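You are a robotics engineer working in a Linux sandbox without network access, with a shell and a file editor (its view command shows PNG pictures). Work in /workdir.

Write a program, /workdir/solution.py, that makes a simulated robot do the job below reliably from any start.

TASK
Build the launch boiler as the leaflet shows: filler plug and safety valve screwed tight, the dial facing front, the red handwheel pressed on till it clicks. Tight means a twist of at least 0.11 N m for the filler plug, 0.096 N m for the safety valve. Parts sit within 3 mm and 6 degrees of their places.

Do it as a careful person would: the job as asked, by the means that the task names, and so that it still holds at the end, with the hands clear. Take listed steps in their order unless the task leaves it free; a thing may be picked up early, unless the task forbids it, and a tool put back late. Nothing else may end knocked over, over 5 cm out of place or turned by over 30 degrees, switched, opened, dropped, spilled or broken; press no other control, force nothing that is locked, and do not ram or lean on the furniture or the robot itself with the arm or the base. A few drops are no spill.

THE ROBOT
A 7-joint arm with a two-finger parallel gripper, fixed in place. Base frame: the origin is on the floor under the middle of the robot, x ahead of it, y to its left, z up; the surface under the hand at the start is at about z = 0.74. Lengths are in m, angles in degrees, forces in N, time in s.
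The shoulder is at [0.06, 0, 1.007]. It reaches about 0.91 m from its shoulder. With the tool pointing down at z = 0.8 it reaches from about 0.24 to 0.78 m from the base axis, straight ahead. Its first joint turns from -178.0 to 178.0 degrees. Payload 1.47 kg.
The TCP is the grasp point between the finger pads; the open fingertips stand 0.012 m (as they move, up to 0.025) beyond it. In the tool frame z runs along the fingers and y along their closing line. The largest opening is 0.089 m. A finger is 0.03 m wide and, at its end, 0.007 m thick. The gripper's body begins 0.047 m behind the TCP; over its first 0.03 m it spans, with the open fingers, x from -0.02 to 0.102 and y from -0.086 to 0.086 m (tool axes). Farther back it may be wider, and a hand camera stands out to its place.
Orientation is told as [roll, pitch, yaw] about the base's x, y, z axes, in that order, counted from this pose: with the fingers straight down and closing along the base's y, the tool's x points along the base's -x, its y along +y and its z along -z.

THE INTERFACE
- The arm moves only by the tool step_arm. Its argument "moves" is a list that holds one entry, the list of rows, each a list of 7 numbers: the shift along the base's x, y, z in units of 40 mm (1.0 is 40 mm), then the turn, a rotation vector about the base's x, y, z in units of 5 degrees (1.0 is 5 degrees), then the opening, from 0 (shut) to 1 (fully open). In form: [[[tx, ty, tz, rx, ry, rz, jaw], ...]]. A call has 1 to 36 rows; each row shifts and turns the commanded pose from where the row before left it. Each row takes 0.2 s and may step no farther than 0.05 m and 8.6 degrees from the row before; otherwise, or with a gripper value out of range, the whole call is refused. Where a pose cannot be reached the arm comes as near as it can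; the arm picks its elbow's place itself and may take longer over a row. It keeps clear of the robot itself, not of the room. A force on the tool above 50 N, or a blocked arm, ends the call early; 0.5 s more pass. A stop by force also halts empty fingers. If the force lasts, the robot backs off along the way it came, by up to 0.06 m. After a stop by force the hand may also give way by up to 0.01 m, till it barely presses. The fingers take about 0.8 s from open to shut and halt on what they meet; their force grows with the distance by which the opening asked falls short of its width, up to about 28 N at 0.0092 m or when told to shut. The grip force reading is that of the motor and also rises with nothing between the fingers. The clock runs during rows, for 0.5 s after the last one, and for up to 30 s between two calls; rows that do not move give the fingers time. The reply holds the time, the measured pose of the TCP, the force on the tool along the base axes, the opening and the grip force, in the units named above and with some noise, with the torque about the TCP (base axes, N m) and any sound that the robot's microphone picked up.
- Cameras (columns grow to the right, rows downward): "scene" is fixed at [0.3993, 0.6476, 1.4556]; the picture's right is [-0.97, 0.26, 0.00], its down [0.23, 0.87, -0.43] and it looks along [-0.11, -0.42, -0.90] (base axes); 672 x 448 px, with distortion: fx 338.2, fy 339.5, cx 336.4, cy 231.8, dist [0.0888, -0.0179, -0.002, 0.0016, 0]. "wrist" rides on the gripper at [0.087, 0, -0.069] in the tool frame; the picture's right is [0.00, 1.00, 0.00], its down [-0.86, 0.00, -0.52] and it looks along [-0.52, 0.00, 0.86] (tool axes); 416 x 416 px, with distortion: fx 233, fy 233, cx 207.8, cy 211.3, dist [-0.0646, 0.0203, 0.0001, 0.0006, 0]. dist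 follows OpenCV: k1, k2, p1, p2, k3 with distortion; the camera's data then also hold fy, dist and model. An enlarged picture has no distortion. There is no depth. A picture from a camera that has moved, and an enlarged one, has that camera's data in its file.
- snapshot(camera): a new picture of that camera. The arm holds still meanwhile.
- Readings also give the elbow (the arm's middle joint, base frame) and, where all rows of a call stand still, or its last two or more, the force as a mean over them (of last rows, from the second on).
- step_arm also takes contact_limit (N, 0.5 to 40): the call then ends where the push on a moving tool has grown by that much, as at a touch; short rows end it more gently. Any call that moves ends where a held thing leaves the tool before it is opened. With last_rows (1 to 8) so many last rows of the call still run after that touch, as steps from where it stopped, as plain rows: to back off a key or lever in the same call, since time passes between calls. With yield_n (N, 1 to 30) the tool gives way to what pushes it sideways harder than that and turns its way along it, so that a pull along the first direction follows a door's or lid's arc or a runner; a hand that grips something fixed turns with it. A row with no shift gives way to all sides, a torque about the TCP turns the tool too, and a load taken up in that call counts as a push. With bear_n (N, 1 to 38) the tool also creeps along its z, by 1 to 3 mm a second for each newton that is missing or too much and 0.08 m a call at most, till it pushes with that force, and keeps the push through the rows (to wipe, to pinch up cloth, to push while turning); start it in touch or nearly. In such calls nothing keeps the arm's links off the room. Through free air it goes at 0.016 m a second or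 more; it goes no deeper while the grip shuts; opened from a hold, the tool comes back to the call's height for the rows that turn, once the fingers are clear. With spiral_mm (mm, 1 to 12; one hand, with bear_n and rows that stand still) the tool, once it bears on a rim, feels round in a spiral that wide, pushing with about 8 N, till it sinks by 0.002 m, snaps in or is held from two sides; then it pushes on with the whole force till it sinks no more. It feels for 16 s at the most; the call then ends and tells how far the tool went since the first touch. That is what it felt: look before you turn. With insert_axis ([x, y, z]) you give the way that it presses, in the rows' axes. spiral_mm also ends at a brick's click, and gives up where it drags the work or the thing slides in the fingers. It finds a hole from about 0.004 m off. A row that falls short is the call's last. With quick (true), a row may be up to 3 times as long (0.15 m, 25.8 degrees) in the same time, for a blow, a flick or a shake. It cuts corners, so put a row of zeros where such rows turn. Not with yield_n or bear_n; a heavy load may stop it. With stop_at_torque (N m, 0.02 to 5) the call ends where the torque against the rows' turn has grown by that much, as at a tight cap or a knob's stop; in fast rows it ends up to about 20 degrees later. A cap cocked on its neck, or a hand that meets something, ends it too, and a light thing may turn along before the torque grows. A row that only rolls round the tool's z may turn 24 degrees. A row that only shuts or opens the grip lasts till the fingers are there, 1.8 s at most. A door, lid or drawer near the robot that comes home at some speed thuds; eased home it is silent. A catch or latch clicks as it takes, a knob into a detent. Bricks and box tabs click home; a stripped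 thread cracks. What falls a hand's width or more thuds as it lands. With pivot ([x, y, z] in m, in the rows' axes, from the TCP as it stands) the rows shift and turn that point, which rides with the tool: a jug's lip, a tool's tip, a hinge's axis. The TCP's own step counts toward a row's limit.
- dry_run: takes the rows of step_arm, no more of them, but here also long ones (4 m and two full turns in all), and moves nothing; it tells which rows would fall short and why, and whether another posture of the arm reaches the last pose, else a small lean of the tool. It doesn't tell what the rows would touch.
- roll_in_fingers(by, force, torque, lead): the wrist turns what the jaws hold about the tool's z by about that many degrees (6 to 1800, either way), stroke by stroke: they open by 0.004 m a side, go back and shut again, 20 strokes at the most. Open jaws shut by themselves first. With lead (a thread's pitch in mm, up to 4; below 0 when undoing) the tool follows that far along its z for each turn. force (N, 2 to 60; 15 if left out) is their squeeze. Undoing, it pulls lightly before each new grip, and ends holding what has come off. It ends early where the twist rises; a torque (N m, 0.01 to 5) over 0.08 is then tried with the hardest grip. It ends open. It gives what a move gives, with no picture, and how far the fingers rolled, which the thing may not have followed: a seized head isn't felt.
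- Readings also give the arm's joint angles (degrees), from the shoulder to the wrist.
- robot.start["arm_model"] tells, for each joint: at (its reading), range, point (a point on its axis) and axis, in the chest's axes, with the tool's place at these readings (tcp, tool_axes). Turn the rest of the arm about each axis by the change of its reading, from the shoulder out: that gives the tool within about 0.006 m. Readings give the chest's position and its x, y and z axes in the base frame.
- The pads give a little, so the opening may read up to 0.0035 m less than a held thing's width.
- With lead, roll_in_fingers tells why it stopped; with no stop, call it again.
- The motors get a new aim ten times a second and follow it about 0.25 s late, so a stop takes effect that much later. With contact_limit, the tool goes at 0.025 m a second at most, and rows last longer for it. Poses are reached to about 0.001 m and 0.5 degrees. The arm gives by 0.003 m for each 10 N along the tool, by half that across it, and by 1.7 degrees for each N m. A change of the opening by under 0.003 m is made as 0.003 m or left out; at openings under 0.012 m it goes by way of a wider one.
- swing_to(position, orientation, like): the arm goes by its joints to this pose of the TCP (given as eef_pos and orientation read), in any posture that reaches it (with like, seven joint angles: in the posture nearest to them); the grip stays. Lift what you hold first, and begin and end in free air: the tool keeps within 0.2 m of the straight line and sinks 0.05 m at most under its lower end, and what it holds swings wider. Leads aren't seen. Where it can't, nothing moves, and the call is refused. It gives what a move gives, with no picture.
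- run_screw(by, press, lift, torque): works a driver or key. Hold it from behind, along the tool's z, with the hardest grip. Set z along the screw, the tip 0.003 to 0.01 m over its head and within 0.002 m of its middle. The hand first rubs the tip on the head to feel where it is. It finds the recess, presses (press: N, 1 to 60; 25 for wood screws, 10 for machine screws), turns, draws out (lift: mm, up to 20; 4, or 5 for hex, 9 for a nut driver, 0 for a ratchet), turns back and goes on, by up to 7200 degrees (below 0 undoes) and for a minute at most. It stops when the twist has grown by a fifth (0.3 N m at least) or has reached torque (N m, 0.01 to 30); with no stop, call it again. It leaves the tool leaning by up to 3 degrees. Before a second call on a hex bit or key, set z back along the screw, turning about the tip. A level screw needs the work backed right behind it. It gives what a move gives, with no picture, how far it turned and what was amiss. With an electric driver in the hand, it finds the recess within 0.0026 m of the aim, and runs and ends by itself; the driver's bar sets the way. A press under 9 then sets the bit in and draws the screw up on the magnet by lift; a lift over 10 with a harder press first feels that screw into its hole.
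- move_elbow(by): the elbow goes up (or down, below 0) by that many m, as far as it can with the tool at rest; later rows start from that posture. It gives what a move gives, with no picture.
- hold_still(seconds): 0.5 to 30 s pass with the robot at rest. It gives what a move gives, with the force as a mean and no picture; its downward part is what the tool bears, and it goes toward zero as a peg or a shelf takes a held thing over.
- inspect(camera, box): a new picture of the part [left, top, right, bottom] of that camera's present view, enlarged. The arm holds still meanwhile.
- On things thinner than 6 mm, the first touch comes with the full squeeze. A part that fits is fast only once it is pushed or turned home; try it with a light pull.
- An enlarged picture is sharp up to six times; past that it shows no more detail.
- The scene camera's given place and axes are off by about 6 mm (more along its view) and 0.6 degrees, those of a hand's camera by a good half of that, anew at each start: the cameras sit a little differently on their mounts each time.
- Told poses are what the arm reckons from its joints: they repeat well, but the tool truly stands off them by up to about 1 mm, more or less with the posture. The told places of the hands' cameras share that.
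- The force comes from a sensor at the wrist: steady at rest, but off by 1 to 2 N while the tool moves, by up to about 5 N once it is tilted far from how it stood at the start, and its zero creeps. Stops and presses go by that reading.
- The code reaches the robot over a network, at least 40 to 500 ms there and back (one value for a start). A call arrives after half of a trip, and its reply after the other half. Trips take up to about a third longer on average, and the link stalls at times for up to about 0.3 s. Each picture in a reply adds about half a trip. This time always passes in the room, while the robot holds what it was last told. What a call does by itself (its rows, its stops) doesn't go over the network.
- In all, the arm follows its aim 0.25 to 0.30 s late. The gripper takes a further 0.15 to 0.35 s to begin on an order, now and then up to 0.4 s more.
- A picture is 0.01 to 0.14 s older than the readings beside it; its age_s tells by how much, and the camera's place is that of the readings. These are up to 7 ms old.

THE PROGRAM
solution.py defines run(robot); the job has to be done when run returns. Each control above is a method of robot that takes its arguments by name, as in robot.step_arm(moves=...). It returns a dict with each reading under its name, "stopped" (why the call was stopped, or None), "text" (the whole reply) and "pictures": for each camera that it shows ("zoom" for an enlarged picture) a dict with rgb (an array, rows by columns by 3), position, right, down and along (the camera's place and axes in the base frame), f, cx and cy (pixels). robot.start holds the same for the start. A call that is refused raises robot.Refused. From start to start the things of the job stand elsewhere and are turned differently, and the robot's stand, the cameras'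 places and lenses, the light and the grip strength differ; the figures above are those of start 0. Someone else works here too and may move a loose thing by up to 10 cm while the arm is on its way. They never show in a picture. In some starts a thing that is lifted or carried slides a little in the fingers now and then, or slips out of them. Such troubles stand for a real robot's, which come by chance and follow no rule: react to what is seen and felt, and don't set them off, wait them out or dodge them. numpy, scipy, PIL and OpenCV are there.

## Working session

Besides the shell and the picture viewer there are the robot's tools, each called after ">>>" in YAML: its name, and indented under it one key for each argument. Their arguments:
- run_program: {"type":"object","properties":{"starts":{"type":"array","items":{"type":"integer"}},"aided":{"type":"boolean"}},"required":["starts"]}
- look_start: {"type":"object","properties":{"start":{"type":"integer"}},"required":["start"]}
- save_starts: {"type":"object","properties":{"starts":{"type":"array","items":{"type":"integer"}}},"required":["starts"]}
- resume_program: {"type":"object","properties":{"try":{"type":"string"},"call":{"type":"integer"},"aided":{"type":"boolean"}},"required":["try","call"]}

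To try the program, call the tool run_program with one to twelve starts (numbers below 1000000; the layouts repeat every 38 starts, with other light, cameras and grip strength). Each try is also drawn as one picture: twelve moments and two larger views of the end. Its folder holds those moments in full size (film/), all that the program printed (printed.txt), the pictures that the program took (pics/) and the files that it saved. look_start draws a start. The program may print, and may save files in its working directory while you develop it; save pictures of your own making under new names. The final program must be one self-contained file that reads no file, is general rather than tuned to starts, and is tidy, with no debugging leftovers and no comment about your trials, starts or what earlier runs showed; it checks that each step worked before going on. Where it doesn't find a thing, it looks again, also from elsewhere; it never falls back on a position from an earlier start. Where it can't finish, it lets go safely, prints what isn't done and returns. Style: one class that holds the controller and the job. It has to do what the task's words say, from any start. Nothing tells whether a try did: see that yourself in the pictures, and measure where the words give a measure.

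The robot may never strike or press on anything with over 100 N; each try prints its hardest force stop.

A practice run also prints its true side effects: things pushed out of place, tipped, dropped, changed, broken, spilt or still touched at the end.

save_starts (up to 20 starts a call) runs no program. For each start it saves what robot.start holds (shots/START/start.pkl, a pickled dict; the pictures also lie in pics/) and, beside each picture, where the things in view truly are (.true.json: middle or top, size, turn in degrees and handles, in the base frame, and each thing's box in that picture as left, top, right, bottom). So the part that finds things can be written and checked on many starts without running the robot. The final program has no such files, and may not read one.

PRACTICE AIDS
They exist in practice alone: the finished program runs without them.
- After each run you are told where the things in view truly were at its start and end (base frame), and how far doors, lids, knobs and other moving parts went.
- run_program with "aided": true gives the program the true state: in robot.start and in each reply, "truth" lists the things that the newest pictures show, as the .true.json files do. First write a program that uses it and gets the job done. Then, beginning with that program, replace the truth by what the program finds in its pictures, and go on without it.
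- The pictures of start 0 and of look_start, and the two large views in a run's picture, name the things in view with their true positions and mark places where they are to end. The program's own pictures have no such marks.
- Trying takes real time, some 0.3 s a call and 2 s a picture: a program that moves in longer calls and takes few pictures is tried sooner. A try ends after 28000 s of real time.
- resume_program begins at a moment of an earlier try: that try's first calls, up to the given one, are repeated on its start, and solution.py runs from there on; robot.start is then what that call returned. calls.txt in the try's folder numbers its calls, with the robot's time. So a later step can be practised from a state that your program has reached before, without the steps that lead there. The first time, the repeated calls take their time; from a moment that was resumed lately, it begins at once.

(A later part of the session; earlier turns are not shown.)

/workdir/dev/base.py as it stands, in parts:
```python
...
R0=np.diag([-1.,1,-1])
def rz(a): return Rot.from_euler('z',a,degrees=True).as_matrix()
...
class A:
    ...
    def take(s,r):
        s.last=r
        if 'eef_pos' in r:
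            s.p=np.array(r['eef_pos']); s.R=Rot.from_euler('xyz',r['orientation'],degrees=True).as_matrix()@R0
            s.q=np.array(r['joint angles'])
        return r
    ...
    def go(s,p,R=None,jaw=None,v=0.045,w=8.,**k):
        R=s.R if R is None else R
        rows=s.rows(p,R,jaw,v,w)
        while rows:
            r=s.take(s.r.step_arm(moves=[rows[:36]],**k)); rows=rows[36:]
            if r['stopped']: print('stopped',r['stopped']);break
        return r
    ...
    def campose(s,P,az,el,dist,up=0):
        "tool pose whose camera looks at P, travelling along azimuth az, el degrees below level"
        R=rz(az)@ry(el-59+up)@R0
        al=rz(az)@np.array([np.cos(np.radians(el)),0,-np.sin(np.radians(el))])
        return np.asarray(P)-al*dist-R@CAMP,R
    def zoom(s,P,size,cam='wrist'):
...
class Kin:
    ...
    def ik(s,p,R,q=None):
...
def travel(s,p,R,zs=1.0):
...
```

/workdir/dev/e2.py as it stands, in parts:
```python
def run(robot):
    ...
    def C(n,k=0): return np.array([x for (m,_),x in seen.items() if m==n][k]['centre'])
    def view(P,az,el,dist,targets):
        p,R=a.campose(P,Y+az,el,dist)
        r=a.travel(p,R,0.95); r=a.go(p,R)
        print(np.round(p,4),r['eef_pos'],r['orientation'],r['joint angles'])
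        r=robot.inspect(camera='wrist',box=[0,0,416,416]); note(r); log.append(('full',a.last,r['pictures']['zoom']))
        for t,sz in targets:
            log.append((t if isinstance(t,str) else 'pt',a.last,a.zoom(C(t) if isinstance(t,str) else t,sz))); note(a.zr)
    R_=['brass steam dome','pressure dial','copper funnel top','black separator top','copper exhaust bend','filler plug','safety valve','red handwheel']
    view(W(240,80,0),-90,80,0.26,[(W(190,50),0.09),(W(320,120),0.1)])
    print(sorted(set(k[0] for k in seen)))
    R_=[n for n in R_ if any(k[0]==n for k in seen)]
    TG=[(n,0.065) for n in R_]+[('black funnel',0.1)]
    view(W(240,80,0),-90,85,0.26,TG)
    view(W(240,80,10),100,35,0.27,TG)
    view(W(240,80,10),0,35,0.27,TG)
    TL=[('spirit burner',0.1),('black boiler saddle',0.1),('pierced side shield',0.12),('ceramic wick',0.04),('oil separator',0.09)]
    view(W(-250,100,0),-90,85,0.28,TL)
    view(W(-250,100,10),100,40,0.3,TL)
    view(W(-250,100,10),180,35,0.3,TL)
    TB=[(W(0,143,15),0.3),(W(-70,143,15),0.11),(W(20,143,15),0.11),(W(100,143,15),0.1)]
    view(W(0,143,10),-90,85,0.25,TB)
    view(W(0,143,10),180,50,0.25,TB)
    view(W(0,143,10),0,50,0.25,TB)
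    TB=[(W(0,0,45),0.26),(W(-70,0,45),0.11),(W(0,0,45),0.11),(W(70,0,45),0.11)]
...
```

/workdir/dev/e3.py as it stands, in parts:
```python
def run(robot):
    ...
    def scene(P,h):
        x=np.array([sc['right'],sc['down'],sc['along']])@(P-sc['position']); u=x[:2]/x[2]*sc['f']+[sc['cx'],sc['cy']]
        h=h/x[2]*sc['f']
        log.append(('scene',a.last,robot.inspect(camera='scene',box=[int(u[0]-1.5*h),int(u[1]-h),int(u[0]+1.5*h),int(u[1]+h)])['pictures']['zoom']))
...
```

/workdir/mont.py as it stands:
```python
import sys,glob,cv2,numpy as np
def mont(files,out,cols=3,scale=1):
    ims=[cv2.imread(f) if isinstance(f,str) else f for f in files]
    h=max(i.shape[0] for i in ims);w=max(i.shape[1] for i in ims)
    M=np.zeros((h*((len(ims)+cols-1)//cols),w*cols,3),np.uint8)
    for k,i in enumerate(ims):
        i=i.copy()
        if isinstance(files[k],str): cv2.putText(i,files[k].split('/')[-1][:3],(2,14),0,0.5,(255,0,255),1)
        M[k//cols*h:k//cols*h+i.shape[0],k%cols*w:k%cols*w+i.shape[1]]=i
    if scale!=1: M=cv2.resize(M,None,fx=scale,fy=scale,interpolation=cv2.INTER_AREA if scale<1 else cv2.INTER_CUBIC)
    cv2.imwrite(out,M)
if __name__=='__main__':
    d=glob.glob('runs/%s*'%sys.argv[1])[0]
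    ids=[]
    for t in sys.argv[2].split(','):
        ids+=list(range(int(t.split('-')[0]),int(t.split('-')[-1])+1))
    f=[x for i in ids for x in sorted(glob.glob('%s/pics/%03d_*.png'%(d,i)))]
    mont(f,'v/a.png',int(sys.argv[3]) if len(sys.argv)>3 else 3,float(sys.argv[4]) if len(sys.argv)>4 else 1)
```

View /workdir/v/a.png

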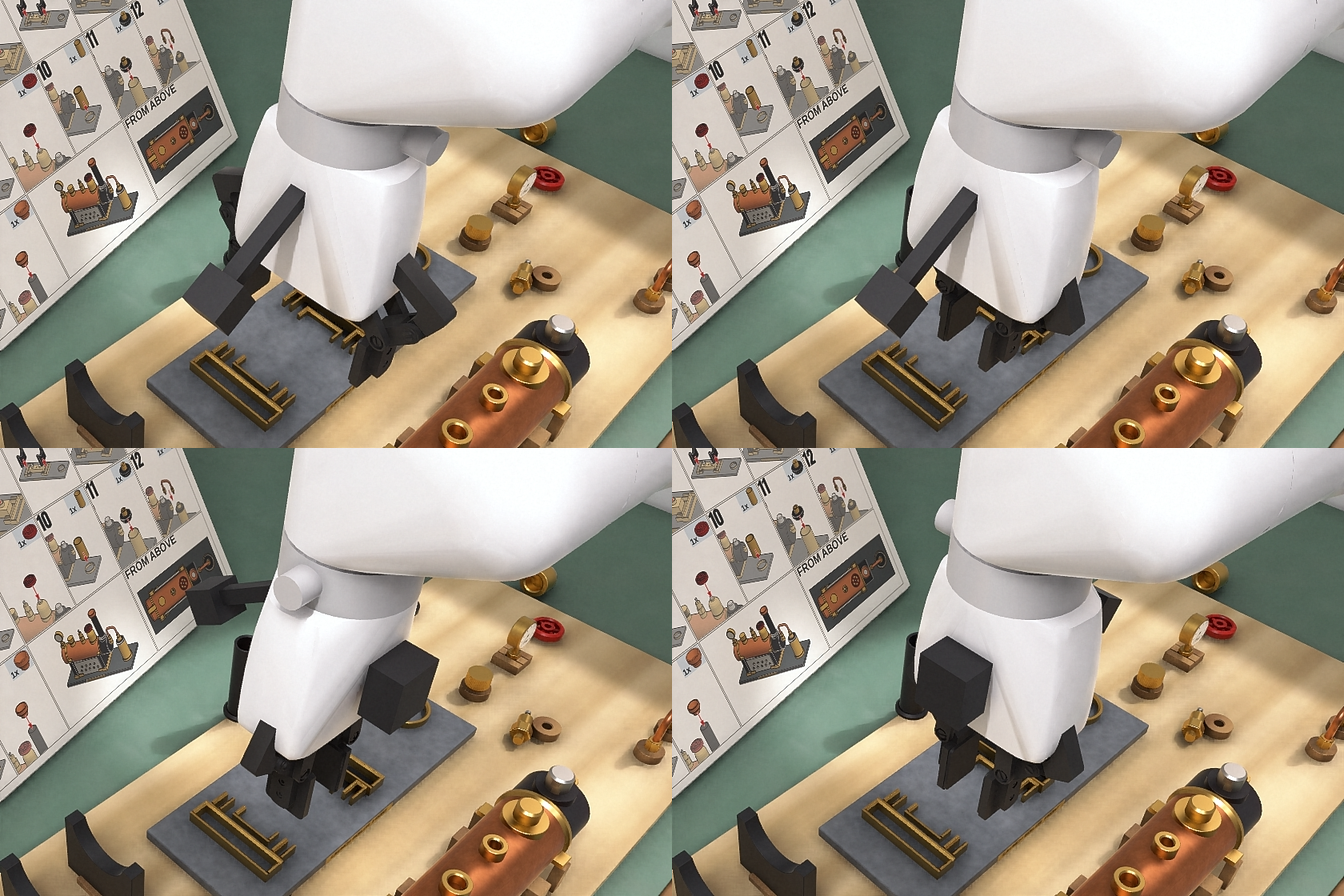

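View /workdir/v/b.png

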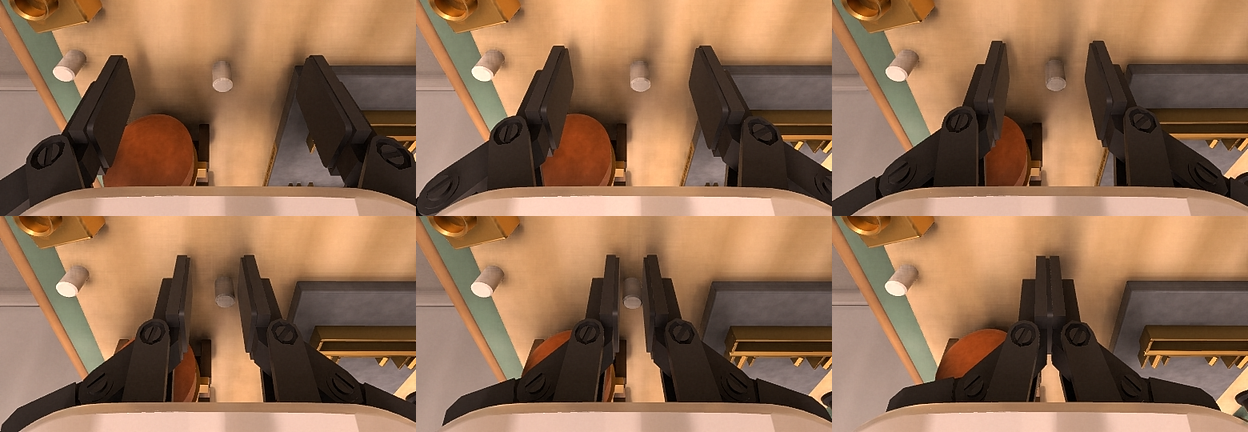

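```bash
cd /workdir; mkdir -p src; cat > src/10_geometry.py <<'E'
"""Builds the launch boiler of the leaflet.

Every part has a small solid model. Poses are found by fitting the models' edges to pictures
of the hand camera, grips are chosen by testing the hand against the models, and each part is
looked at before it is taken, while it is held and after it is set in.
Lengths are in mm and angles in degrees; poses are 4 x 4 matrices.
"""
from types import SimpleNamespace

import cv2
import numpy as np
from scipy.spatial.transform import Rotation

X, Y, Z = np.eye(3)


# ------------------------------------------------------------------ poses

def unit(v):
    v = np.asarray(v, float)
    return v / np.maximum(np.linalg.norm(v, axis=-1, keepdims=True), 1e-12)


def pose(position=(0, 0, 0), rotation=None):
    T = np.eye(4)
    T[:3, 3] = position
    if rotation is not None:
        T[:3, :3] = rotation
    return T


def shift(x=0.0, y=0.0, z=0.0):
    return pose((x, y, z))


def turn(axis, degrees):
    return pose(rotation=cv2.Rodrigues(unit(axis) * np.radians(degrees))[0])


def inverse(T):
    return pose(-T[:3, :3].T @ T[:3, 3], T[:3, :3].T)


def moved(T, points):
    return np.asarray(points) @ T[:3, :3].T + T[:3, 3]


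def rotation_vector(R):
    return Rotation.from_matrix(R[:3, :3]).as_rotvec(degrees=True)


def angle_between(a, b):
    return float(np.degrees(np.arccos(np.clip(unit(a) @ unit(b), -1, 1))))


def heading(v):
    return float(np.degrees(np.arctan2(v[1], v[0])))


def swing(a, b):
    """The shortest turn that takes direction a to direction b."""
    axis = np.cross(a, b)
    if np.linalg.norm(axis) < 1e-9:
        axis = np.cross(a, X if abs(unit(a)[0]) < 0.9 else Y)
    return turn(axis, angle_between(a, b))


def nudged(T, step):
    """T after a small shift (mm) and turn (radians) along its own axes."""
    return T @ pose(step[:3], cv2.Rodrigues(np.array(step[3:6], float))[0])


# ------------------------------------------------------------------ solids

def lathe(profile, paint, frame=np.eye(4), smooth=()):
    """A solid of revolution; the profile's (radius, height) points run from the bottom outward and up."""
    profile = np.array(profile, float)
    around = np.linspace(0, 2 * np.pi, 17)
    rings = np.stack([np.outer(profile[:, 0], np.cos(around)), np.outer(profile[:, 0], np.sin(around)),
                      np.outer(profile[:, 1], np.ones(17))], -1)
    faces = np.stack([rings[:-1, :-1], rings[:-1, 1:], rings[1:, 1:], rings[1:, :-1]], 2).reshape(-1, 4, 3)
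    points, tangents = [np.zeros((0, 3))], [np.zeros((0, 3))]
    for index, (radius, height) in enumerate(profile):
        if radius > 0 and index not in smooth:
            a = np.linspace(0, 2 * np.pi, max(12, int(radius * 3.5)), endpoint=False)
            points.append(np.c_[radius * np.cos(a), radius * np.sin(a), 0 * a + height])
            tangents.append(np.c_[-np.sin(a), np.cos(a), 0 * a])
    flanks = [np.zeros((0, 4))]
    for a, b in zip(profile[:-1], profile[1:]):
        if b[1] > a[1]:
            count = max(1, round(np.linalg.norm(b - a) / 1.8))
            share = (np.arange(count)[:, None] + 0.5) / count
            flanks.append(np.c_[a + share * (b - a), np.tile(unit(b - a), (count, 1))])
    return SimpleNamespace(faces=moved(frame, faces), points=moved(frame, np.vstack(points)), paint=paint,
                           tangents=np.vstack(tangents) @ frame[:3, :3].T, flanks=np.vstack(flanks), frame=frame)


def prism(outline, low, high, paint, frame=np.eye(4), smooth=(), fan=None, spacing=1.8):
    """An anticlockwise outline drawn out along z; all of the outline is in sight of the point `fan`."""
    outline = np.array(outline, float)
    fan = outline.mean(0) if fan is None else fan
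    faces, lines = [], []
    for index, (a, b) in enumerate(zip(outline, np.roll(outline, -1, 0))):
        a0, b0, a1, b1 = [*a, low], [*b, low], [*a, high], [*b, high]
        faces.append([a0, b0, b1, a1])
        lines += [(a0, b0), (a1, b1)] + ([] if index in smooth else [(a0, a1)])
        if len(outline) > 4:
            faces += [[a1, b1, [*fan, high], [*fan, high]], [b0, a0, [*fan, low], [*fan, low]]]
    if len(outline) == 4:
        faces += [[[*p, high] for p in outline], [[*p, low] for p in outline[::-1]]]
    points, tangents = [], []
    for a, b in np.array(lines, float):
        count = max(1, round(np.linalg.norm(b - a) / spacing))
        points.append(a + (np.arange(count)[:, None] + 0.5) / count * (b - a))
        tangents.append(np.tile(unit(b - a), (count, 1)))
    return SimpleNamespace(faces=moved(frame, np.array(faces, float)), points=moved(frame, np.vstack(points)),
                           tangents=np.vstack(tangents) @ frame[:3, :3].T, flanks=(), paint=paint)


def block(xs, ys, zs, paint, spacing=1.8):
    (x0, x1), (y0, y1), (z0, z1) = sorted(xs), sorted(ys), sorted(zs)
    return prism([(x0, y0), (x1, y0), (x1, y1), (x0, y1)], z0, z1, paint, spacing=spacing)


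def rod(a, b, radius, paint):
    a, b = np.array(a, float), np.array(b, float)
    length = np.linalg.norm(b - a)
    return lathe([(radius, 0), (radius, length)], paint, pose(a) @ swing(Z, b - a), smooth=(0, 1))


def hexagon(flats, low, high, paint, frame=np.eye(4)):
    a = np.radians(np.arange(0, 360, 60))
    return prism(np.c_[np.cos(a), np.sin(a)] * flats / 3 ** 0.5, low, high, paint, frame)


def model(*solids, grain=2.5):
    """Solids joined to a thing: faces, sharp edges, round flanks and points spread over its skin."""
    faces = np.vstack([s.faces for s in solids])
    normals = unit(np.cross(faces[:, 2] - faces[:, 0], faces[:, 3] - faces[:, 1]))
    paints = np.concatenate([[s.paint] * len(s.faces) for s in solids])
    skin, owner = [], []
    for index, (a, b, c, d) in enumerate(faces):
        spans = np.linalg.norm([b - a + c - d, d - a + c - b], axis=1) / 2
        u, v = (((np.arange(n) + 0.5) / n) for n in np.maximum(1, np.round(spans / grain)).astype(int))
        u, v = u[:, None, None], v[None, :, None]
        skin.append(((a + u * (b - a)) * (1 - v) + (d + u * (c - d)) * v).reshape(-1, 3))
        owner += [index] * len(skin[-1])
    skin, points = np.vstack(skin), np.vstack([s.points for s in solids])
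    low, high = faces.reshape(-1, 3).min(0), faces.reshape(-1, 3).max(0)
    return SimpleNamespace(faces=faces, normals=normals, points=points, rounds=[s for s in solids if len(s.flanks)],
                           tangents=np.vstack([s.tangents for s in solids]), skin=skin, skin_normals=normals[owner],
                           skin_paints=paints[owner], cloud=np.vstack([skin, points]), low=low, high=high,
                           middle=(low + high) / 2, reach=float(np.linalg.norm(faces - (low + high) / 2, axis=2).max()))


def hidden(shape, eye, points, slack=0.8):
    """Which of the points the shape hides from the eye; both are in the shape's frame."""
    depth = np.einsum('ij,ij->i', shape.normals, shape.faces[:, 0] - eye)
    front = depth < 0
    corners = shape.faces[front] - eye
    walls = np.cross(np.roll(corners, -1, 1), corners).astype(np.float32)
    length = np.linalg.norm(points - eye, axis=1)
    rays = ((points - eye) / length[:, None]).astype(np.float32).T
    hit = (shape.normals[front] / depth[front, None]).astype(np.float32) @ rays > 1 / (length - slack).astype(np.float32)
    for k in range(4):
        hit &= walls[:, k] @ rays >= 0
    return hit.any(0)


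def visible_edges(shape, eye, most=600):
    """Points and tangents of the shape's edges and outlines that are in sight of the eye."""
    points, tangents = [shape.points], [shape.tangents]
    for solid in shape.rounds:
        e = moved(inverse(solid.frame), eye)
        r, z, dr, dz = solid.flanks.T
        cosine = (r - dr / dz * (z - e[2])) / max(np.hypot(e[0], e[1]), 1e-6)
        seen = abs(cosine) < 1
        for side in (1, -1):
            a = np.arctan2(e[1], e[0]) + side * np.arccos(cosine[seen])
            points.append(moved(solid.frame, np.c_[r[seen] * np.cos(a), r[seen] * np.sin(a), z[seen]]))
            tangents.append(np.c_[dr[seen] * np.cos(a), dr[seen] * np.sin(a), dz[seen]] @ solid.frame[:3, :3].T)
    points, tangents = np.vstack(points), np.vstack(tangents)
    if len(points) > 2 * most:
        some = np.linspace(0, len(points) - 1, 2 * most).astype(int)
        points, tangents = points[some], tangents[some]
    seen = ~hidden(shape, eye, points)
    return points[seen], tangents[seen]


E
cat > src/30_vision.py <<'E'
# ------------------------------------------------------------------ pictures

def make_view(picture, lens, blockers=()):
    """An undistorted picture with its camera; `lens` is the correction to the camera's told pose."""
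    told = pose(np.array(picture['position']) * 1000,
                Rotation.from_matrix(np.array([picture[k] for k in ('right', 'down', 'along')]).T).as_matrix())
    rgb = cv2.GaussianBlur(picture['rgb'].astype(np.float32), (0, 0), 0.7)
    red, green, blue = np.log(rgb + 25).transpose(2, 0, 1)
    tones = np.dstack([(red + green + blue) / 3, 1.5 * (red - green), 1.2 * (green - blue)])
    return SimpleNamespace(rgb=rgb, tones=tones, told=told, T=told @ lens, f=picture['f'],
                           centre=np.array([picture['cx'], picture['cy']]), size=np.array(rgb.shape[1::-1]),
                           blockers=list(blockers))


def project(view, points):
    p = (np.asarray(points) - view.T[:3, 3]) @ view.T[:3, :3]
    return p[..., :2] / np.maximum(p[..., 2:], 1.0) * view.f + view.centre


def onto_level(view, pixels, height):
    """Where the rays through the pixels meet a level plane."""
    pixels = np.asarray(pixels, float)
    rays = np.concatenate([(pixels - view.centre) / view.f, np.ones_like(pixels[..., :1])], -1) @ view.T[:3, :3].T
    return view.T[:3, 3] + rays * (height - view.T[2, 3]) / np.minimum(rays[..., 2:], -1e-3)


def in_sight(view, points, margin=3):
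    pixels = project(view, points)
    seen = ((pixels > margin) & (pixels < view.size - 1 - margin)).all(1)
    for shape, T in view.blockers:
        if seen.any():
            back = inverse(T)
            seen[seen] = ~hidden(shape, moved(back, view.T[:3, 3]), moved(back, points[seen]))
    return seen


def sample(image, pixels):
    pixels = pixels.astype(np.float32)
    return cv2.remap(image, pixels[..., 0], pixels[..., 1], cv2.INTER_LINEAR, borderMode=cv2.BORDER_REPLICATE)


def edges_in_view(shape, T, view):
    points, tangents = visible_edges(shape, moved(inverse(T), view.T[:3, 3]))
    world = moved(T, points)
    slant = np.linalg.norm(np.cross(tangents @ T[:3, :3].T, unit(world - view.T[:3, 3])), axis=1)
    seen = in_sight(view, world) & (slant > 0.25)
    return points[seen], tangents[seen]


def match_edges(view, T, points, tangents, reach):
    """Looks across each model edge, up to `reach` mm, for the picture's edge.

    Gives the gaps in mm, their weights, and how the gaps change with the thing's and the camera's pose."""
    C = inverse(view.T) @ T
    p, t = moved(C, points), tangents @ C[:3, :3].T
    pixels = p[:, :2] / p[:, 2:] * view.f + view.centre
    along = unit(t[:, :2] * p[:, 2:] - p[:, :2] * t[:, 2:])
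    across = np.c_[-along[:, 1], along[:, 0]]
    pixel_size = p[:, 2] / view.f
    spread = max(reach / np.median(pixel_size), 1.5)
    stride = max(1.0, spread / 16)
    steps = np.arange(-np.ceil(spread / stride) - 2, np.ceil(spread / stride) + 3) * stride
    line = pixels[:, None] + steps[None, :, None] * across[:, None]
    side = max(1.5, min(4.0, 0.5 / np.median(pixel_size))) * along[:, None]
    strips = [sample(view.tones, line + k * side) for k in (-1, 0, 1)]
    strip = sum(strips) / 3
    strength = np.linalg.norm(strip[:, 2:] - strip[:, :-2], axis=2)
    slant = np.linalg.norm(strips[2] - strips[0], axis=2)[:, 1:-1] / np.linalg.norm(side[0])
    left, here, right = strength[:, :-2], strength[:, 1:-1], strength[:, 2:]
    merit = here / (here + 0.1) * (here >= left) * (here > right) * (slant[:, 1:-1] < 0.6 * here + 0.01)
    best = (merit * np.exp(-(steps[2:-2] / (0.7 * spread)) ** 2)).argmax(1)
    pick = np.arange(len(best)), best
    fine = 0.5 * (right[pick] - left[pick]) / np.maximum(2 * here[pick] - left[pick] - right[pick], 1e-6)
    gaps = (steps[2:-2][best] + np.clip(fine, -0.5, 0.5) * stride) * pixel_size
    push = np.c_[across, -(across * p[:, :2]).sum(1) / p[:, 2]]
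    own = push @ C[:3, :3]
    return SimpleNamespace(gaps=gaps, weights=merit[pick], pixel_size=pixel_size,
                           by_thing=np.c_[own, np.cross(points, own)], by_camera=-np.c_[push, np.cross(p, push)])


def robust(match, reach):
    scale = np.maximum(0.35 * reach, 0.6 * match.pixel_size)
    return match.weights / (1 + (match.gaps / scale) ** 2) ** 2


def fit(shape, T, views, reaches=(3, 2, 1.2, 0.7, 0.5), give=(5, 5, 5, 10, 10, 10)):
    """Moves the model onto its edges in the views; `give` is its freedom (mm, degrees) along its own axes."""
    stiffness = np.diag(1 / np.r_[give[:3], np.radians(give[3:])] ** 2)
    start = T
    for reach in reaches:
        seen = [(view, *edges_in_view(shape, T, view)) for view in views]
        for _ in range(3):
            away = inverse(start) @ T
            H, g = stiffness.copy(), -stiffness @ np.r_[away[:3, 3], np.radians(rotation_vector(away))]
            for view, points, tangents in seen:
                if len(points) > 5:
                    m = match_edges(view, T, points, tangents, reach)
                    w = robust(m, reach) / (0.4 + m.pixel_size) ** 2
                    H += (m.by_thing.T * w) @ m.by_thing
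                    g += (m.by_thing.T * w) @ m.gaps
            T = nudged(T, np.linalg.solve(H, g))
    return T


def edge_support(shape, T, views):
    """The share of the model's edges in sight that lie on an edge of the pictures, and their number."""
    found = count = 0
    for view in views:
        points, tangents = edges_in_view(shape, T, view)
        if len(points) > 5:
            m = match_edges(view, T, points, tangents, 0.7)
            found += (np.minimum(m.weights / 0.4, 1) * (abs(m.gaps) < 0.35 + 0.5 * m.pixel_size)).sum()
            count += len(points)
    return found / max(count, 1), count


def fit_lens(things, views, lens, reaches):
    """Fits the camera's seat on the hand together with the things, each a [shape, pose, views, give] list."""
    size = 6 + 6 * len(things)
    seat = np.diag(1 / np.r_[[4.0] * 3, np.radians([0.5] * 3)] ** 2)
    for reach in reaches:
        seen = [[(view, *edges_in_view(shape, T, view)) for view in own] for shape, T, own, _ in things]
        for _ in range(3):
            H, g = np.zeros((size, size)), np.zeros(size)
            H[:6, :6], g[:6] = seat, -seat @ np.r_[lens[:3, 3], np.radians(rotation_vector(lens))]
            for k, (_, T, _, give) in enumerate(things):
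                columns = np.r_[0:6, 6 + 6 * k:12 + 6 * k]
                H[columns[6:], columns[6:]] += 1 / np.r_[give[:3], np.radians(give[3:])] ** 2
                for view, points, tangents in seen[k]:
                    if len(points) > 5:
                        m = match_edges(view, T, points, tangents, reach)
                        J, w = np.c_[m.by_camera, m.by_thing], robust(m, reach) / (0.2 + m.pixel_size) ** 2
                        H[np.ix_(columns, columns)] += (J.T * w) @ J
                        g[columns] += (J.T * w) @ m.gaps
            step = np.linalg.solve(H, g)
            lens = nudged(lens, step[:6])
            for view in views:
                view.T = view.told @ lens
            for k, thing in enumerate(things):
                thing[1] = nudged(thing[1], step[6 + 6 * k:12 + 6 * k])
    return lens


E
cat > dv.py <<'E'
import glob,pickle,json,sys,time
for _f in sorted(glob.glob('/workdir/src/[1-4]*.py')): exec(compile(open(_f).read(),_f,'exec'))
from mont import mont
np.set_printoptions(precision=2,suppress=True,linewidth=170)
def overlay(view,items,scale=1,crop=None,col=(0,255,0)):
    im=view.rgb[...,::-1].clip(0,255).astype(np.uint8); o=np.zeros(2)
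    if crop is not None:
        c=project(view,crop[0]); h=crop[1]*view.f/np.linalg.norm(crop[0]-view.T[:3,3]); scale=crop[2]/(2*h); o=c-h
        im=cv2.warpAffine(im,np.array([[scale,0,-o[0]*scale],[0,scale,-o[1]*scale]]),(crop[2],crop[2]),flags=cv2.INTER_CUBIC)
    else: im=cv2.warpAffine(im,np.array([[scale,0,0],[0,scale,0.]]),(int(im.shape[1]*scale),int(im.shape[0]*scale)),flags=cv2.INTER_CUBIC)
    for shape,T in items:
        p,t=edges_in_view(shape,T,view)
        for u in (project(view,moved(T,p))-o)*scale: cv2.circle(im,(int(u[0]*8),int(u[1]*8)),7,col,-1,cv2.LINE_AA,3)
    return im
def ortho(view,T,xr,yr,res,grid=5):
    "picture of plane z=0 of frame T with a mm grid"
    xs=np.arange(xr[0],xr[1],1/res); ys=np.arange(yr[1],yr[0],-1/res)
    P=np.stack([*np.meshgrid(xs,ys),np.zeros((len(ys),len(xs)))],-1)
    u=project(view,moved(T,P)).astype(np.float32)
    im=cv2.remap(view.rgb,u[...,0],u[...,1],cv2.INTER_CUBIC)[...,::-1].clip(0,255).astype(np.uint8).copy()
    for x in range(int(np.ceil(xr[0]/grid))*grid,int(xr[1]),grid):
        c=int(round((x-xr[0])*res))
        if x%(2*grid)==0: cv2.putText(im,str(x),(c-8,10),0,0.33,(255,255,0),1)
        for y in range(int(np.ceil(yr[0]/grid))*grid,int(yr[1]),grid):
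            r=int(round((yr[1]-y)*res)); im[max(r-1,0):r+1,max(c-1,0):c+1]=(255,255,0) if (x%(2*grid)==0 and y%(2*grid)==0) else (255,0,255)
            if y%(2*grid)==0 and c<grid*res+1: cv2.putText(im,str(y),(0,r+3),0,0.33,(255,255,0),1)
    return im
def show(T): return np.r_[T[:3,3],Rotation.from_matrix(T[:3,:3]).as_euler('xyz',degrees=True)]
E
cat > m1.py <<'E'
from dv import *
log,seen=pickle.load(open('runs/007_start23/log.pkl','rb'))
V=[make_view(l[2],np.eye(4)) if l[2] else None for l in log]
def P(n,k=0):
    x=[x for x in seen if x['name']==n][k]
    return pose(np.r_[x['centre'][:2],x['foot_top_z'][0]]*1e3)@turn(Z,x['yaw'])
sad=model(block((-6,6),(-36,36),(0,58),'black')); sh=model(block((-50,50),(-2,2),(0,50),'s'))
sep=model(lathe([(0,0),(18,0),(18,62),(16.5,62),(16.5,2),(0,2)],'b'))
ft=model(lathe([(0,0),(9,0),(9,7),(15,15),(15,21),(0,21)],'b',smooth=(1,2,3)))
st=model(lathe([(0,0),(19,3),(19,9),(0,9)],'b'))
pl=model(lathe([(0,10),(11,10),(11,22),(0,22)],'b'))
g=(5,5,5,1,1,5)
th=[[sad,P('black boiler saddle'),[V[i] for i in (29,35,41)],g],[sh,P('pierced side shield'),[V[i] for i in (30,36,42)],g],[sep,P('oil separator'),[V[i] for i in (32,38,44)],g],
 [ft,P('copper funnel top'),[V[i] for i in (6,14,22)],g],[pl,P('filler plug'),[V[i] for i in (9,17,25)],g]]
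T0=[t[1] for t in th]
t=time.time()
lens=fit_lens(th,[v for v in V if v],np.eye(4),(8,8,6,5,4,3,2,1.5,1,0.7,0.5))
print(show(lens),time.time()-t)
for t,T in zip(th,T0): print(show(inverse(T)@t[1]),edge_support(t[0],t[1],t[2]))
pickle.dump(lens,open('lens007.pkl','wb'))
mont([overlay(v,[(t[0],t[1])],0.6) for t in th for v in t[2]],'v/a.png',6)
E
python3 m1.py
```

```text
[ 0.97  1.19 -4.55  0.1   0.16 -0.09] 0.41419005393981934
[-0.11  0.8   0.67  0.1  -0.1  -0.08] (np.float32(0.8174399), 648)
[ 0.34  0.84  0.32  0.12 -0.05  0.01] (np.float32(0.8645222), 744)
[-0.59  1.42  0.37  0.01 -0.05  4.91] (np.float32(0.7973993), 671)
[ -0.13   0.73   0.53   0.38   0.14 -11.55] (np.float32(0.95523864), 192)
[ 0.19  0.81  0.59  0.04  0.62 -0.4 ] (np.float32(0.995), 200)
```

View /workdir/v/a.png

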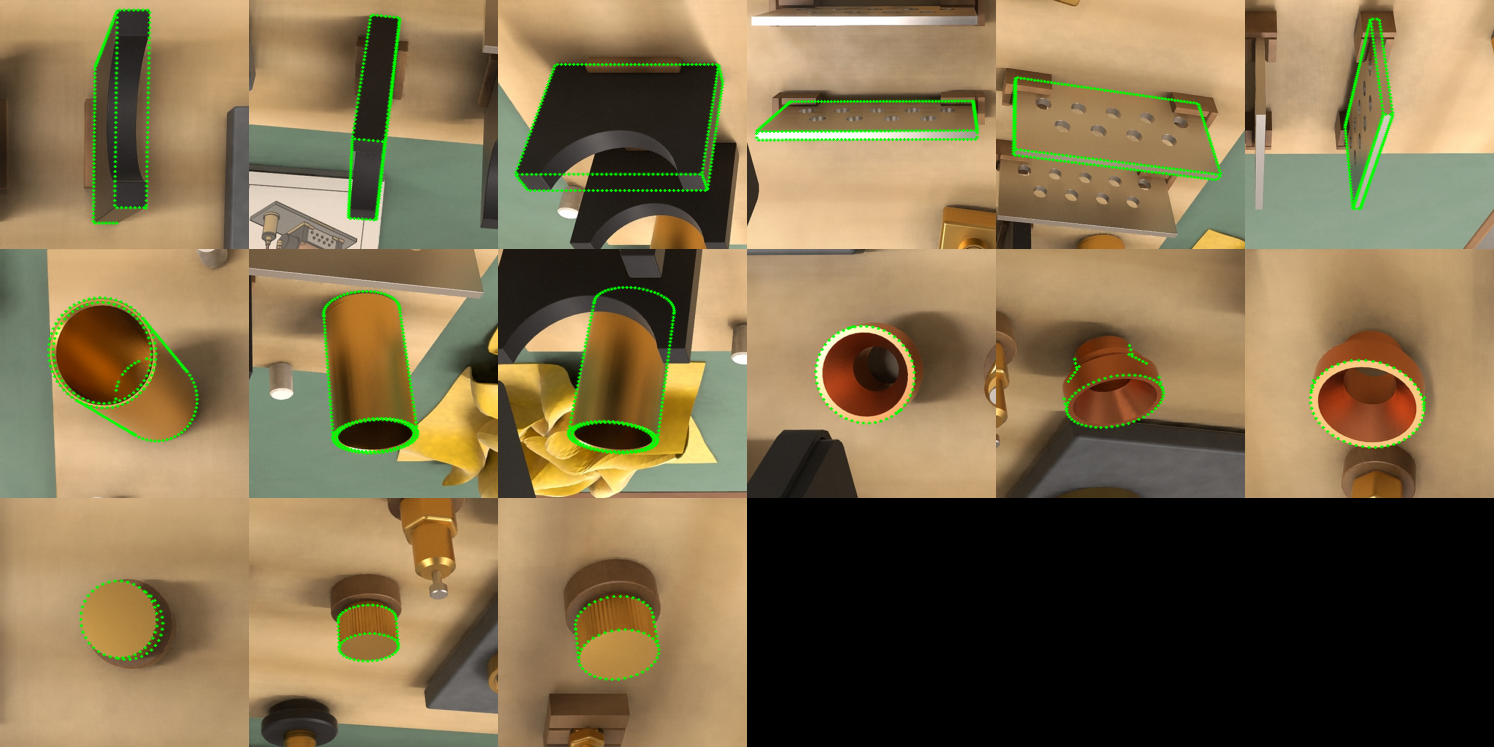

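```bash
cd /workdir; cat > m2.py <<'E'
from dv import *
log,seen=pickle.load(open('runs/007_start23/log.pkl','rb'))
lens=pickle.load(open('lens007.pkl','rb'))
V=[make_view(l[2],lens) if l[2] else None for l in log]
B=pose((300.5,261.6,752.5))@turn(Z,-45)
def tri(obs):
    A=np.zeros((3,3));b=np.zeros(3)
    for v,u in obs:
        d=unit(v.T[:3,:3]@np.r_[(np.array(u)-v.centre)/v.f,1]);M=np.eye(3)-np.outer(d,d);A+=M;b+=M@v.T[:3,3]
    return np.linalg.solve(A,b)
if __name__=='__main__':
    F=B@shift(0,148,20)
    a=np.hstack([ortho(V[47],F,(-125,-45),(-50,50),5),ortho(V[48],F,(-15,55),(-50,50),5),ortho(V[49],F,(70,145),(-50,50),5)])
    F=B@shift(0,0,32)@turn(X,90)
    b=np.hstack([ortho(V[67],F,(-115,-35),(-35,55),5),ortho(V[68],F,(-35,35),(-35,55),5),ortho(V[69],F,(35,115),(-35,55),5)])
    F=B@shift(0,0,68)
    c=np.hstack([ortho(V[62],F,(-115,-35),(-40,40),5),ortho(V[63],F,(-35,35),(-40,40),5),ortho(V[64],F,(35,115),(-40,40),5)])
    cv2.imwrite('v/a.png',np.vstack([np.pad(a,((0,0),(0,25),(0,0))),b,c]))
E
python3 m2.py
```

```text
(no output)
```

View /workdir/v/a.png

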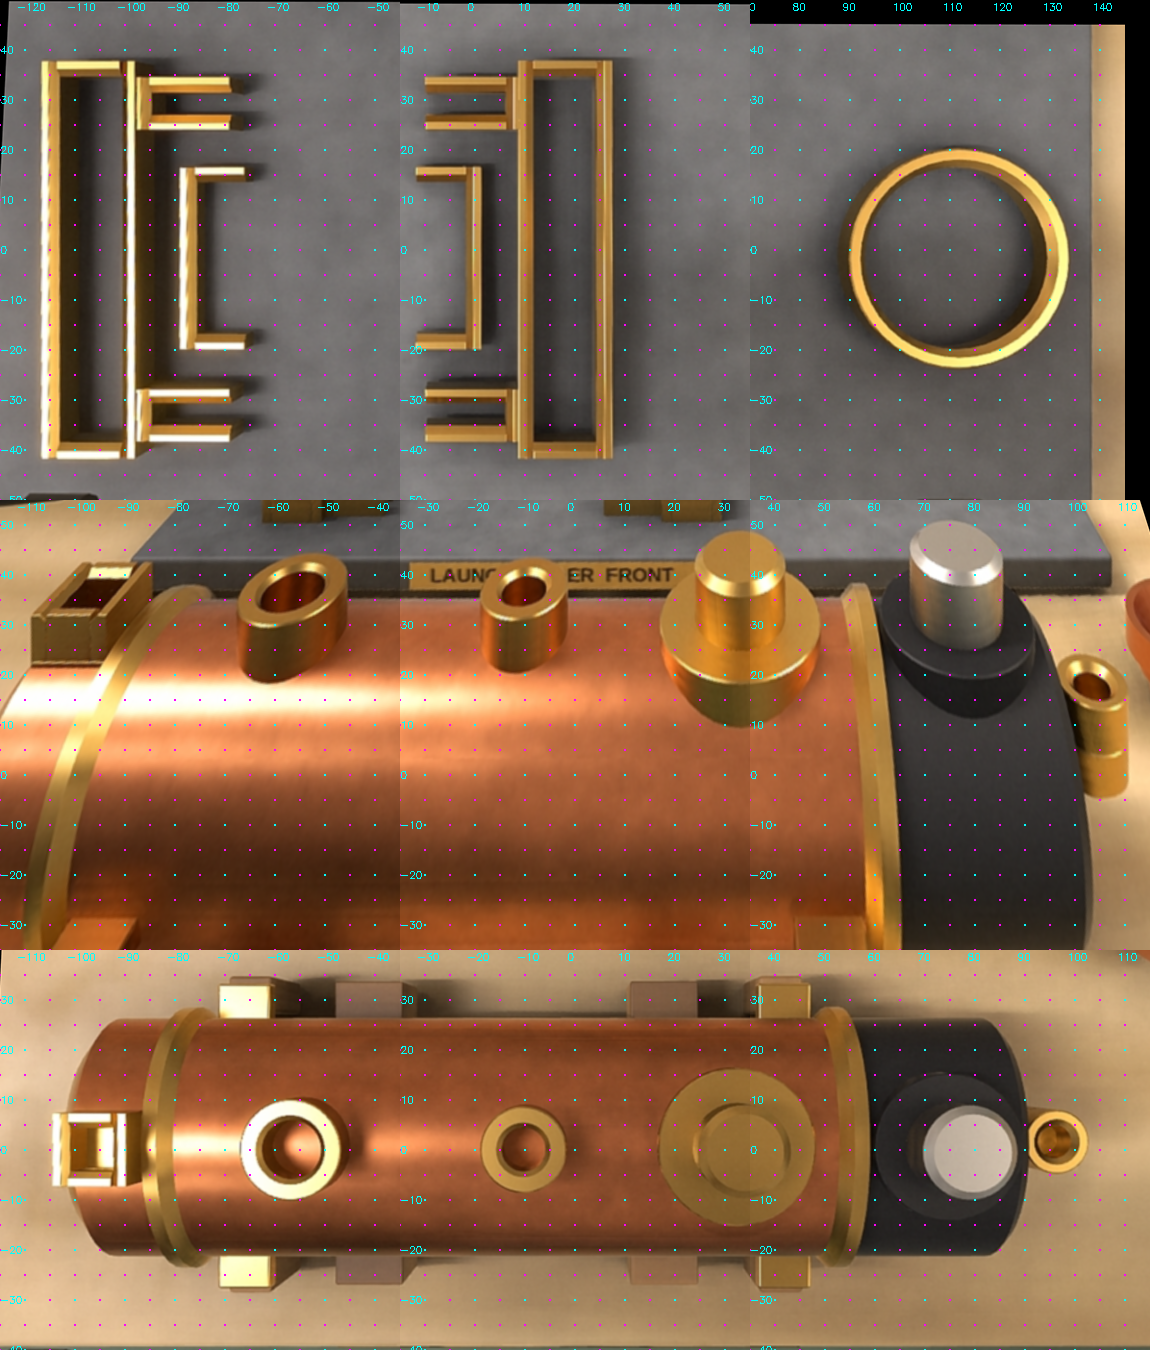

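```bash
cd /workdir; cat > dev/e4.py <<'E'
def run(robot):
    a=A(robot)
    T=robot.start['truth']
    b=[x for x in T if x['name']=='copper boiler barrel'][0]
    B=rz(b['yaw']); O=np.array([b['centre'][0],b['centre'][1],0.752])
    W=lambda x,y,z=0: O+B@np.array([x,y,z])/1e3
    Y=b['yaw']; log=[]; K=Kin(robot.start)
    def view(name,P,az,el,dist,sz):
        p,R=a.campose(P,az,el,dist,up=8)
        q,e=K.ik(p,R)
        if e>1e-3 or abs(q[6])>168: print('skip',name,az,el); return
        r=a.travel(p,R,0.93); r=a.go(a.p,a.R)
        log.append((name,a.last,a.zoom(P,sz)))
    tg=[(x['name'],np.array(x['centre']),max(x['size'])*1.35+0.012) for x in T if x['tilt']>5]
    if abs(O[0]-0.442)<0.002: tg=[('valve',np.array([0.611,0.185,0.76]),0.06),('wheel',np.array([0.754,0.122,0.757]),0.05),('dome',np.array([0.851,0.097,0.754]),0.065)]
    for n,P,sz in tg:
        az=np.degrees(np.arctan2(P[1],P[0]))
        for d,el in ((60,85),(25,45),(-70,50),(100,50)):
            if abs(d)>60 and np.hypot(*P[:2])>0.77: d*=0.6
            view(n,P,az+d,el,0.19,sz)
    for az,el in ((-90,60),(180,60),(0,60),(70,60)): view('bed',W(-44,146,12),Y+az,el,0.2,0.16)
    a.travel(W(-150,60,110),rz(Y)@R0,0.93)
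    for j in (1,0.6,0.2):
        a.go(a.p,jaw=j); a.take(robot.step_arm(moves=[[[0,0,0,0,0,0,j]]*3]))
        for sg in (-1,1): log.append(('fing',a.last,a.zoom(a.p+a.R@[0,sg*a.last['width']/2,0],0.06)))
    pickle.dump((log,T),open('log.pkl','wb'))
E
cat dev/base.py dev/e4.py > solution.py
```

```text
(no output)
```

>>> run_program:
  starts: [4,31,32]
  aided: true

```text
start 4: the program ran to its end; ended at 91 s after 51 calls; force stops 0; side effects: none; picture: runs/009_start4/film.png
truly, at the start (base frame, m): spirit burner middle [0.25, 0.39, 0.764], turned -31.0 degrees; ceramic wick middle [0.301, 0.336, 0.76], turned 132.0 degrees; black boiler saddle middle [0.43, 0.536, 0.781], turned -45.0 degrees; pierced side shield middle [0.269, 0.495, 0.777], turned -45.0 degrees; ceramic wick middle [0.372, 0.395, 0.76], turned -34.0 degrees; black boiler saddle middle [0.389, 0.577, 0.781], turned -45.0 degrees; pierced side shield middle [0.305, 0.532, 0.777], turned -45.0 degrees; copper boiler barrel middle [0.442, 0.261, 0.793], turned -45.0 degrees; brass steam dome middle [0.851, 0.097, 0.754], turned 42.0 degrees; pressure dial middle [0.709, 0.168, 0.778], turned -45.0 degrees; black funnel middle [0.628, 0.429, 0.792], turned -168.0 degrees; copper funnel top middle [0.71, 0.384, 0.752], turned 130.0 degrees; oil separator middle [0.361, 0.638, 0.783], turned 82.0 degrees; black separator top middle [0.783, 0.261, 0.765], turned 114.0 degrees; copper exhaust bend middle [0.606, 0.069, 0.777], turned -45.0 degrees; filler plug middle [0.665, 0.212, 0.765], turned -45.0 degrees
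truly, at the end (base frame, m): spirit burner middle [0.25, 0.39, 0.764], turned -31.0 degrees; ceramic wick middle [0.301, 0.336, 0.76], turned 132.0 degrees; black boiler saddle middle [0.43, 0.536, 0.781], turned -45.0 degrees; pierced side shield middle [0.269, 0.495, 0.777], turned -45.0 degrees; ceramic wick middle [0.372, 0.395, 0.76], turned -34.0 degrees; black boiler saddle middle [0.389, 0.577, 0.781], turned -45.0 degrees; pierced side shield middle [0.305, 0.532, 0.777], turned -45.0 degrees; copper boiler barrel middle [0.442, 0.261, 0.793], turned -45.0 degrees; black funnel middle [0.628, 0.429, 0.792], turned -168.0 degrees; copper funnel top middle [0.71, 0.384, 0.752], turned 130.0 degrees; oil separator middle [0.361, 0.638, 0.783], turned 82.0 degrees; copper exhaust bend middle [0.606, 0.069, 0.777], turned -45.0 degrees; filler plug middle [0.665, 0.212, 0.765], turned -45.0 degrees; safety valve middle [0.611, 0.185, 0.76], turned 63.0 degrees; launch boiler board middle [0.509, 0.332, 0.76], turned -45.0 degrees; grey boiler bedplate middle [0.543, 0.366, 0.763], turned -45.0 degrees
skip wheel 69.1910140444202 85
off [-0.0111  0.0195  0.0949] [10.2 64.7 -6.8 23.   6.6 92.4 19.2] [ 7. 63.  0. 41.  1. 76. 78.]
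skip dome 66.502711571684 85
skip dome 31.502711571684003 45
skip dome -35.497288428316 50
skip dome 66.502711571684 50
off [ 0.232  -0.3221  0.0427] [  9.5  67.4 -11.8  23.6  11.8  89.5  75.6] [41. 31.  0. 97.  1. 44. -5.]

start 31: the program ran to its end; ended at 167 s after 80 calls; force stops 0; side effects: none; picture: runs/009_start31/film.png
truly, at the start (base frame, m): spirit burner middle [0.393, 0.263, 0.764], turned -154.0 degrees; ceramic wick middle [0.482, 0.213, 0.76], turned 60.0 degrees; black boiler saddle middle [0.633, 0.275, 0.781], turned -90.0 degrees; pierced side shield middle [0.49, 0.36, 0.777], turned -90.0 degrees; ceramic wick middle [0.706, 0.449, 0.748], turned 41.0 degrees; black boiler saddle middle [0.633, 0.333, 0.781], turned -90.0 degrees; pierced side shield middle [0.542, 0.36, 0.777], turned -90.0 degrees; copper boiler barrel middle [0.447, 0.073, 0.793], turned -90.0 degrees; brass steam dome middle [0.746, -0.242, 0.754], turned -83.0 degrees; pressure dial middle [0.57, -0.183, 0.778], turned -90.0 degrees; black funnel middle [0.752, -0.183, 0.753], turned 84.0 degrees; copper funnel top middle [0.681, 0.059, 0.762], turned -14.0 degrees; oil separator middle [0.412, 0.497, 0.758], turned 180.0 degrees; black separator top middle [0.379, -0.081, 0.759], turned -107.0 degrees; copper exhaust bend middle [0.427, -0.18, 0.777], turned -90.0 degrees; filler plug middle [0.57, -0.12, 0.765], turned -90.0 degrees
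truly, at the end (base frame, m): spirit burner middle [0.393, 0.263, 0.764], turned -154.0 degrees; ceramic wick middle [0.482, 0.213, 0.76], turned 60.0 degrees; black boiler saddle middle [0.633, 0.275, 0.781], turned -90.0 degrees; pierced side shield middle [0.49, 0.36, 0.777], turned -90.0 degrees; ceramic wick middle [0.706, 0.449, 0.748], turned 41.0 degrees; black boiler saddle middle [0.633, 0.333, 0.781], turned -90.0 degrees; pierced side shield middle [0.542, 0.36, 0.777], turned -90.0 degrees; copper boiler barrel middle [0.447, 0.073, 0.793], turned -90.0 degrees; brass steam dome middle [0.746, -0.242, 0.754], turned -83.0 degrees; pressure dial middle [0.57, -0.183, 0.778], turned -90.0 degrees; black funnel middle [0.752, -0.183, 0.753], turned 84.0 degrees; copper funnel top middle [0.681, 0.059, 0.762], turned -14.0 degrees; oil separator middle [0.412, 0.497, 0.758], turned 180.0 degrees; black separator top middle [0.379, -0.081, 0.759], turned -107.0 degrees; copper exhaust bend middle [0.427, -0.18, 0.777], turned -90.0 degrees; filler plug middle [0.57, -0.12, 0.765], turned -90.0 degrees
skip brass steam dome 42.027103898508756 85
off [-0.0029  0.0078 -0.0015] [-21.3  59.   -0.4  49.8   0.8  70.5  87.4] [-22.  62.   0.  44.   1.  73. 116.]
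skip black funnel 46.32286044481392 85
off [ 0.0074 -0.0734  0.08  ] [-21.4  66.3  -3.6  23.8   4.3  89.4 115.2] [-17.  46.   0.  75.   3.  54. 150.]
off [ 0.0034 -0.0026  0.001 ] [ -30.9   59.5   36.3   56.8  -33.5   71.7 -123.3] [ -13.   53.   -0.   60.   -1.   66. -137.]
off [-0.0003  0.0195  0.001 ] [-19.7  57.4   7.6  52.2  -5.5  71.8  23. ] [-18.  57.   0.  54.   1.  69. 116.]
off [ 0.0028 -0.0116  0.088 ] [ 66.6  65.4  -6.2  24.2 -19.6 113.4 129.3] [ 66.  65.  -0.  39. -24. 101. 136.]
off [0.0044 0.0538 0.0637] [ 68.2  66.7  -9.7  27.5 -16.2 109.1 129.9] [ 53.  25.   0. 109.   4.  41. 155.]

start 32: the program ran to its end; ended at 131 s after 66 calls; force stops 0; side effects: none; picture: runs/009_start32/film.png
truly, at the start (base frame, m): spirit burner middle [0.249, 0.725, 0.764], turned -103.0 degrees; ceramic wick middle [0.124, 0.702, 0.746], turned -135.0 degrees; black boiler saddle middle [0.289, 0.607, 0.781], turned -45.0 degrees; pierced side shield middle [0.127, 0.566, 0.777], turned -45.0 degrees; ceramic wick middle [0.202, 0.455, 0.76], turned -86.0 degrees; black boiler saddle middle [0.247, 0.648, 0.781], turned -45.0 degrees; pierced side shield middle [0.164, 0.602, 0.777], turned -45.0 degrees; copper boiler barrel middle [0.3, 0.332, 0.793], turned -45.0 degrees; brass steam dome middle [0.564, 0.134, 0.773], turned 90.0 degrees; pressure dial middle [0.568, 0.238, 0.778], turned -45.0 degrees; black funnel middle [0.443, 0.257, 0.792], turned -124.0 degrees; copper funnel top middle [0.518, 0.216, 0.762], turned -92.0 degrees; oil separator middle [0.192, 0.658, 0.783], turned -164.0 degrees; black separator top middle [0.426, 0.106, 0.759], turned -34.0 degrees; copper exhaust bend middle [0.465, 0.139, 0.777], turned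 -45.0 degrees; filler plug middle [0.529, 0.32, 0.763], turned -10.0 degrees
truly, at the end (base frame, m): spirit burner middle [0.249, 0.725, 0.764], turned -103.0 degrees; ceramic wick middle [0.124, 0.702, 0.746], turned -135.0 degrees; black boiler saddle middle [0.289, 0.607, 0.781], turned -45.0 degrees; pierced side shield middle [0.127, 0.566, 0.777], turned -45.0 degrees; ceramic wick middle [0.202, 0.455, 0.76], turned -86.0 degrees; black boiler saddle middle [0.247, 0.648, 0.781], turned -45.0 degrees; pierced side shield middle [0.164, 0.602, 0.777], turned -45.0 degrees; copper boiler barrel middle [0.3, 0.332, 0.793], turned -45.0 degrees; brass steam dome middle [0.564, 0.134, 0.773], turned 90.0 degrees; pressure dial middle [0.568, 0.238, 0.778], turned -45.0 degrees; black funnel middle [0.443, 0.257, 0.792], turned -124.0 degrees; copper funnel top middle [0.518, 0.216, 0.762], turned -92.0 degrees; oil separator middle [0.193, 0.658, 0.783], turned -161.0 degrees; black separator top middle [0.426, 0.106, 0.759], turned -34.0 degrees; copper exhaust bend middle [0.465, 0.139, 0.777], turned -45.0 degrees; filler plug middle [0.529, 0.32, 0.763], turned -10.0 degrees
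skip ceramic wick 139.98270835409113 85
off [-0.0006  0.002   0.0035] [ 91.1  43.7 -11.2  79.9  12.6  51.5 151. ] [ 83.  43.   0.  80.   3.  51. 156.]
off [-0.0002 -0.0023 -0.0059] [ 73.1  58.4  28.   57.9 -26.1  68.3 -90.9] [  88.   56.   -0.   55.   -1.   68. -102.]
off [-0.0445 -0.0054  0.1053] [ 83.   65.2  13.3  22.2 -12.1  93.9 -38.1] [82. 62.  0. 45.  1. 73. 81.]
off [-0.2726  0.5783  0.0672] [82.1 65.7 -2.3 24.4  3.2 89.8 81.1] [ 30.  14.   1. 122. -24.  72. 150.]
```

```bash
cd /workdir; python3 -c "
import pickle
from mont import *
ims=[]
for s in (4,31,32):
    log,T=pickle.load(open('runs/009_start%d/log.pkl'%s,'rb'))
    for i,l in enumerate(log):
        if l[2] is not None and l[0] not in ('bed','fing'):
            im=l[2]['rgb'][...,::-1].copy(); cv2.putText(im,'%d:%d'%(s,i),(4,30),0,1,(255,0,255),2); ims.append(im)
mont(ims,'v/a.png',8,0.5)
"
```

```text
(no output)
```

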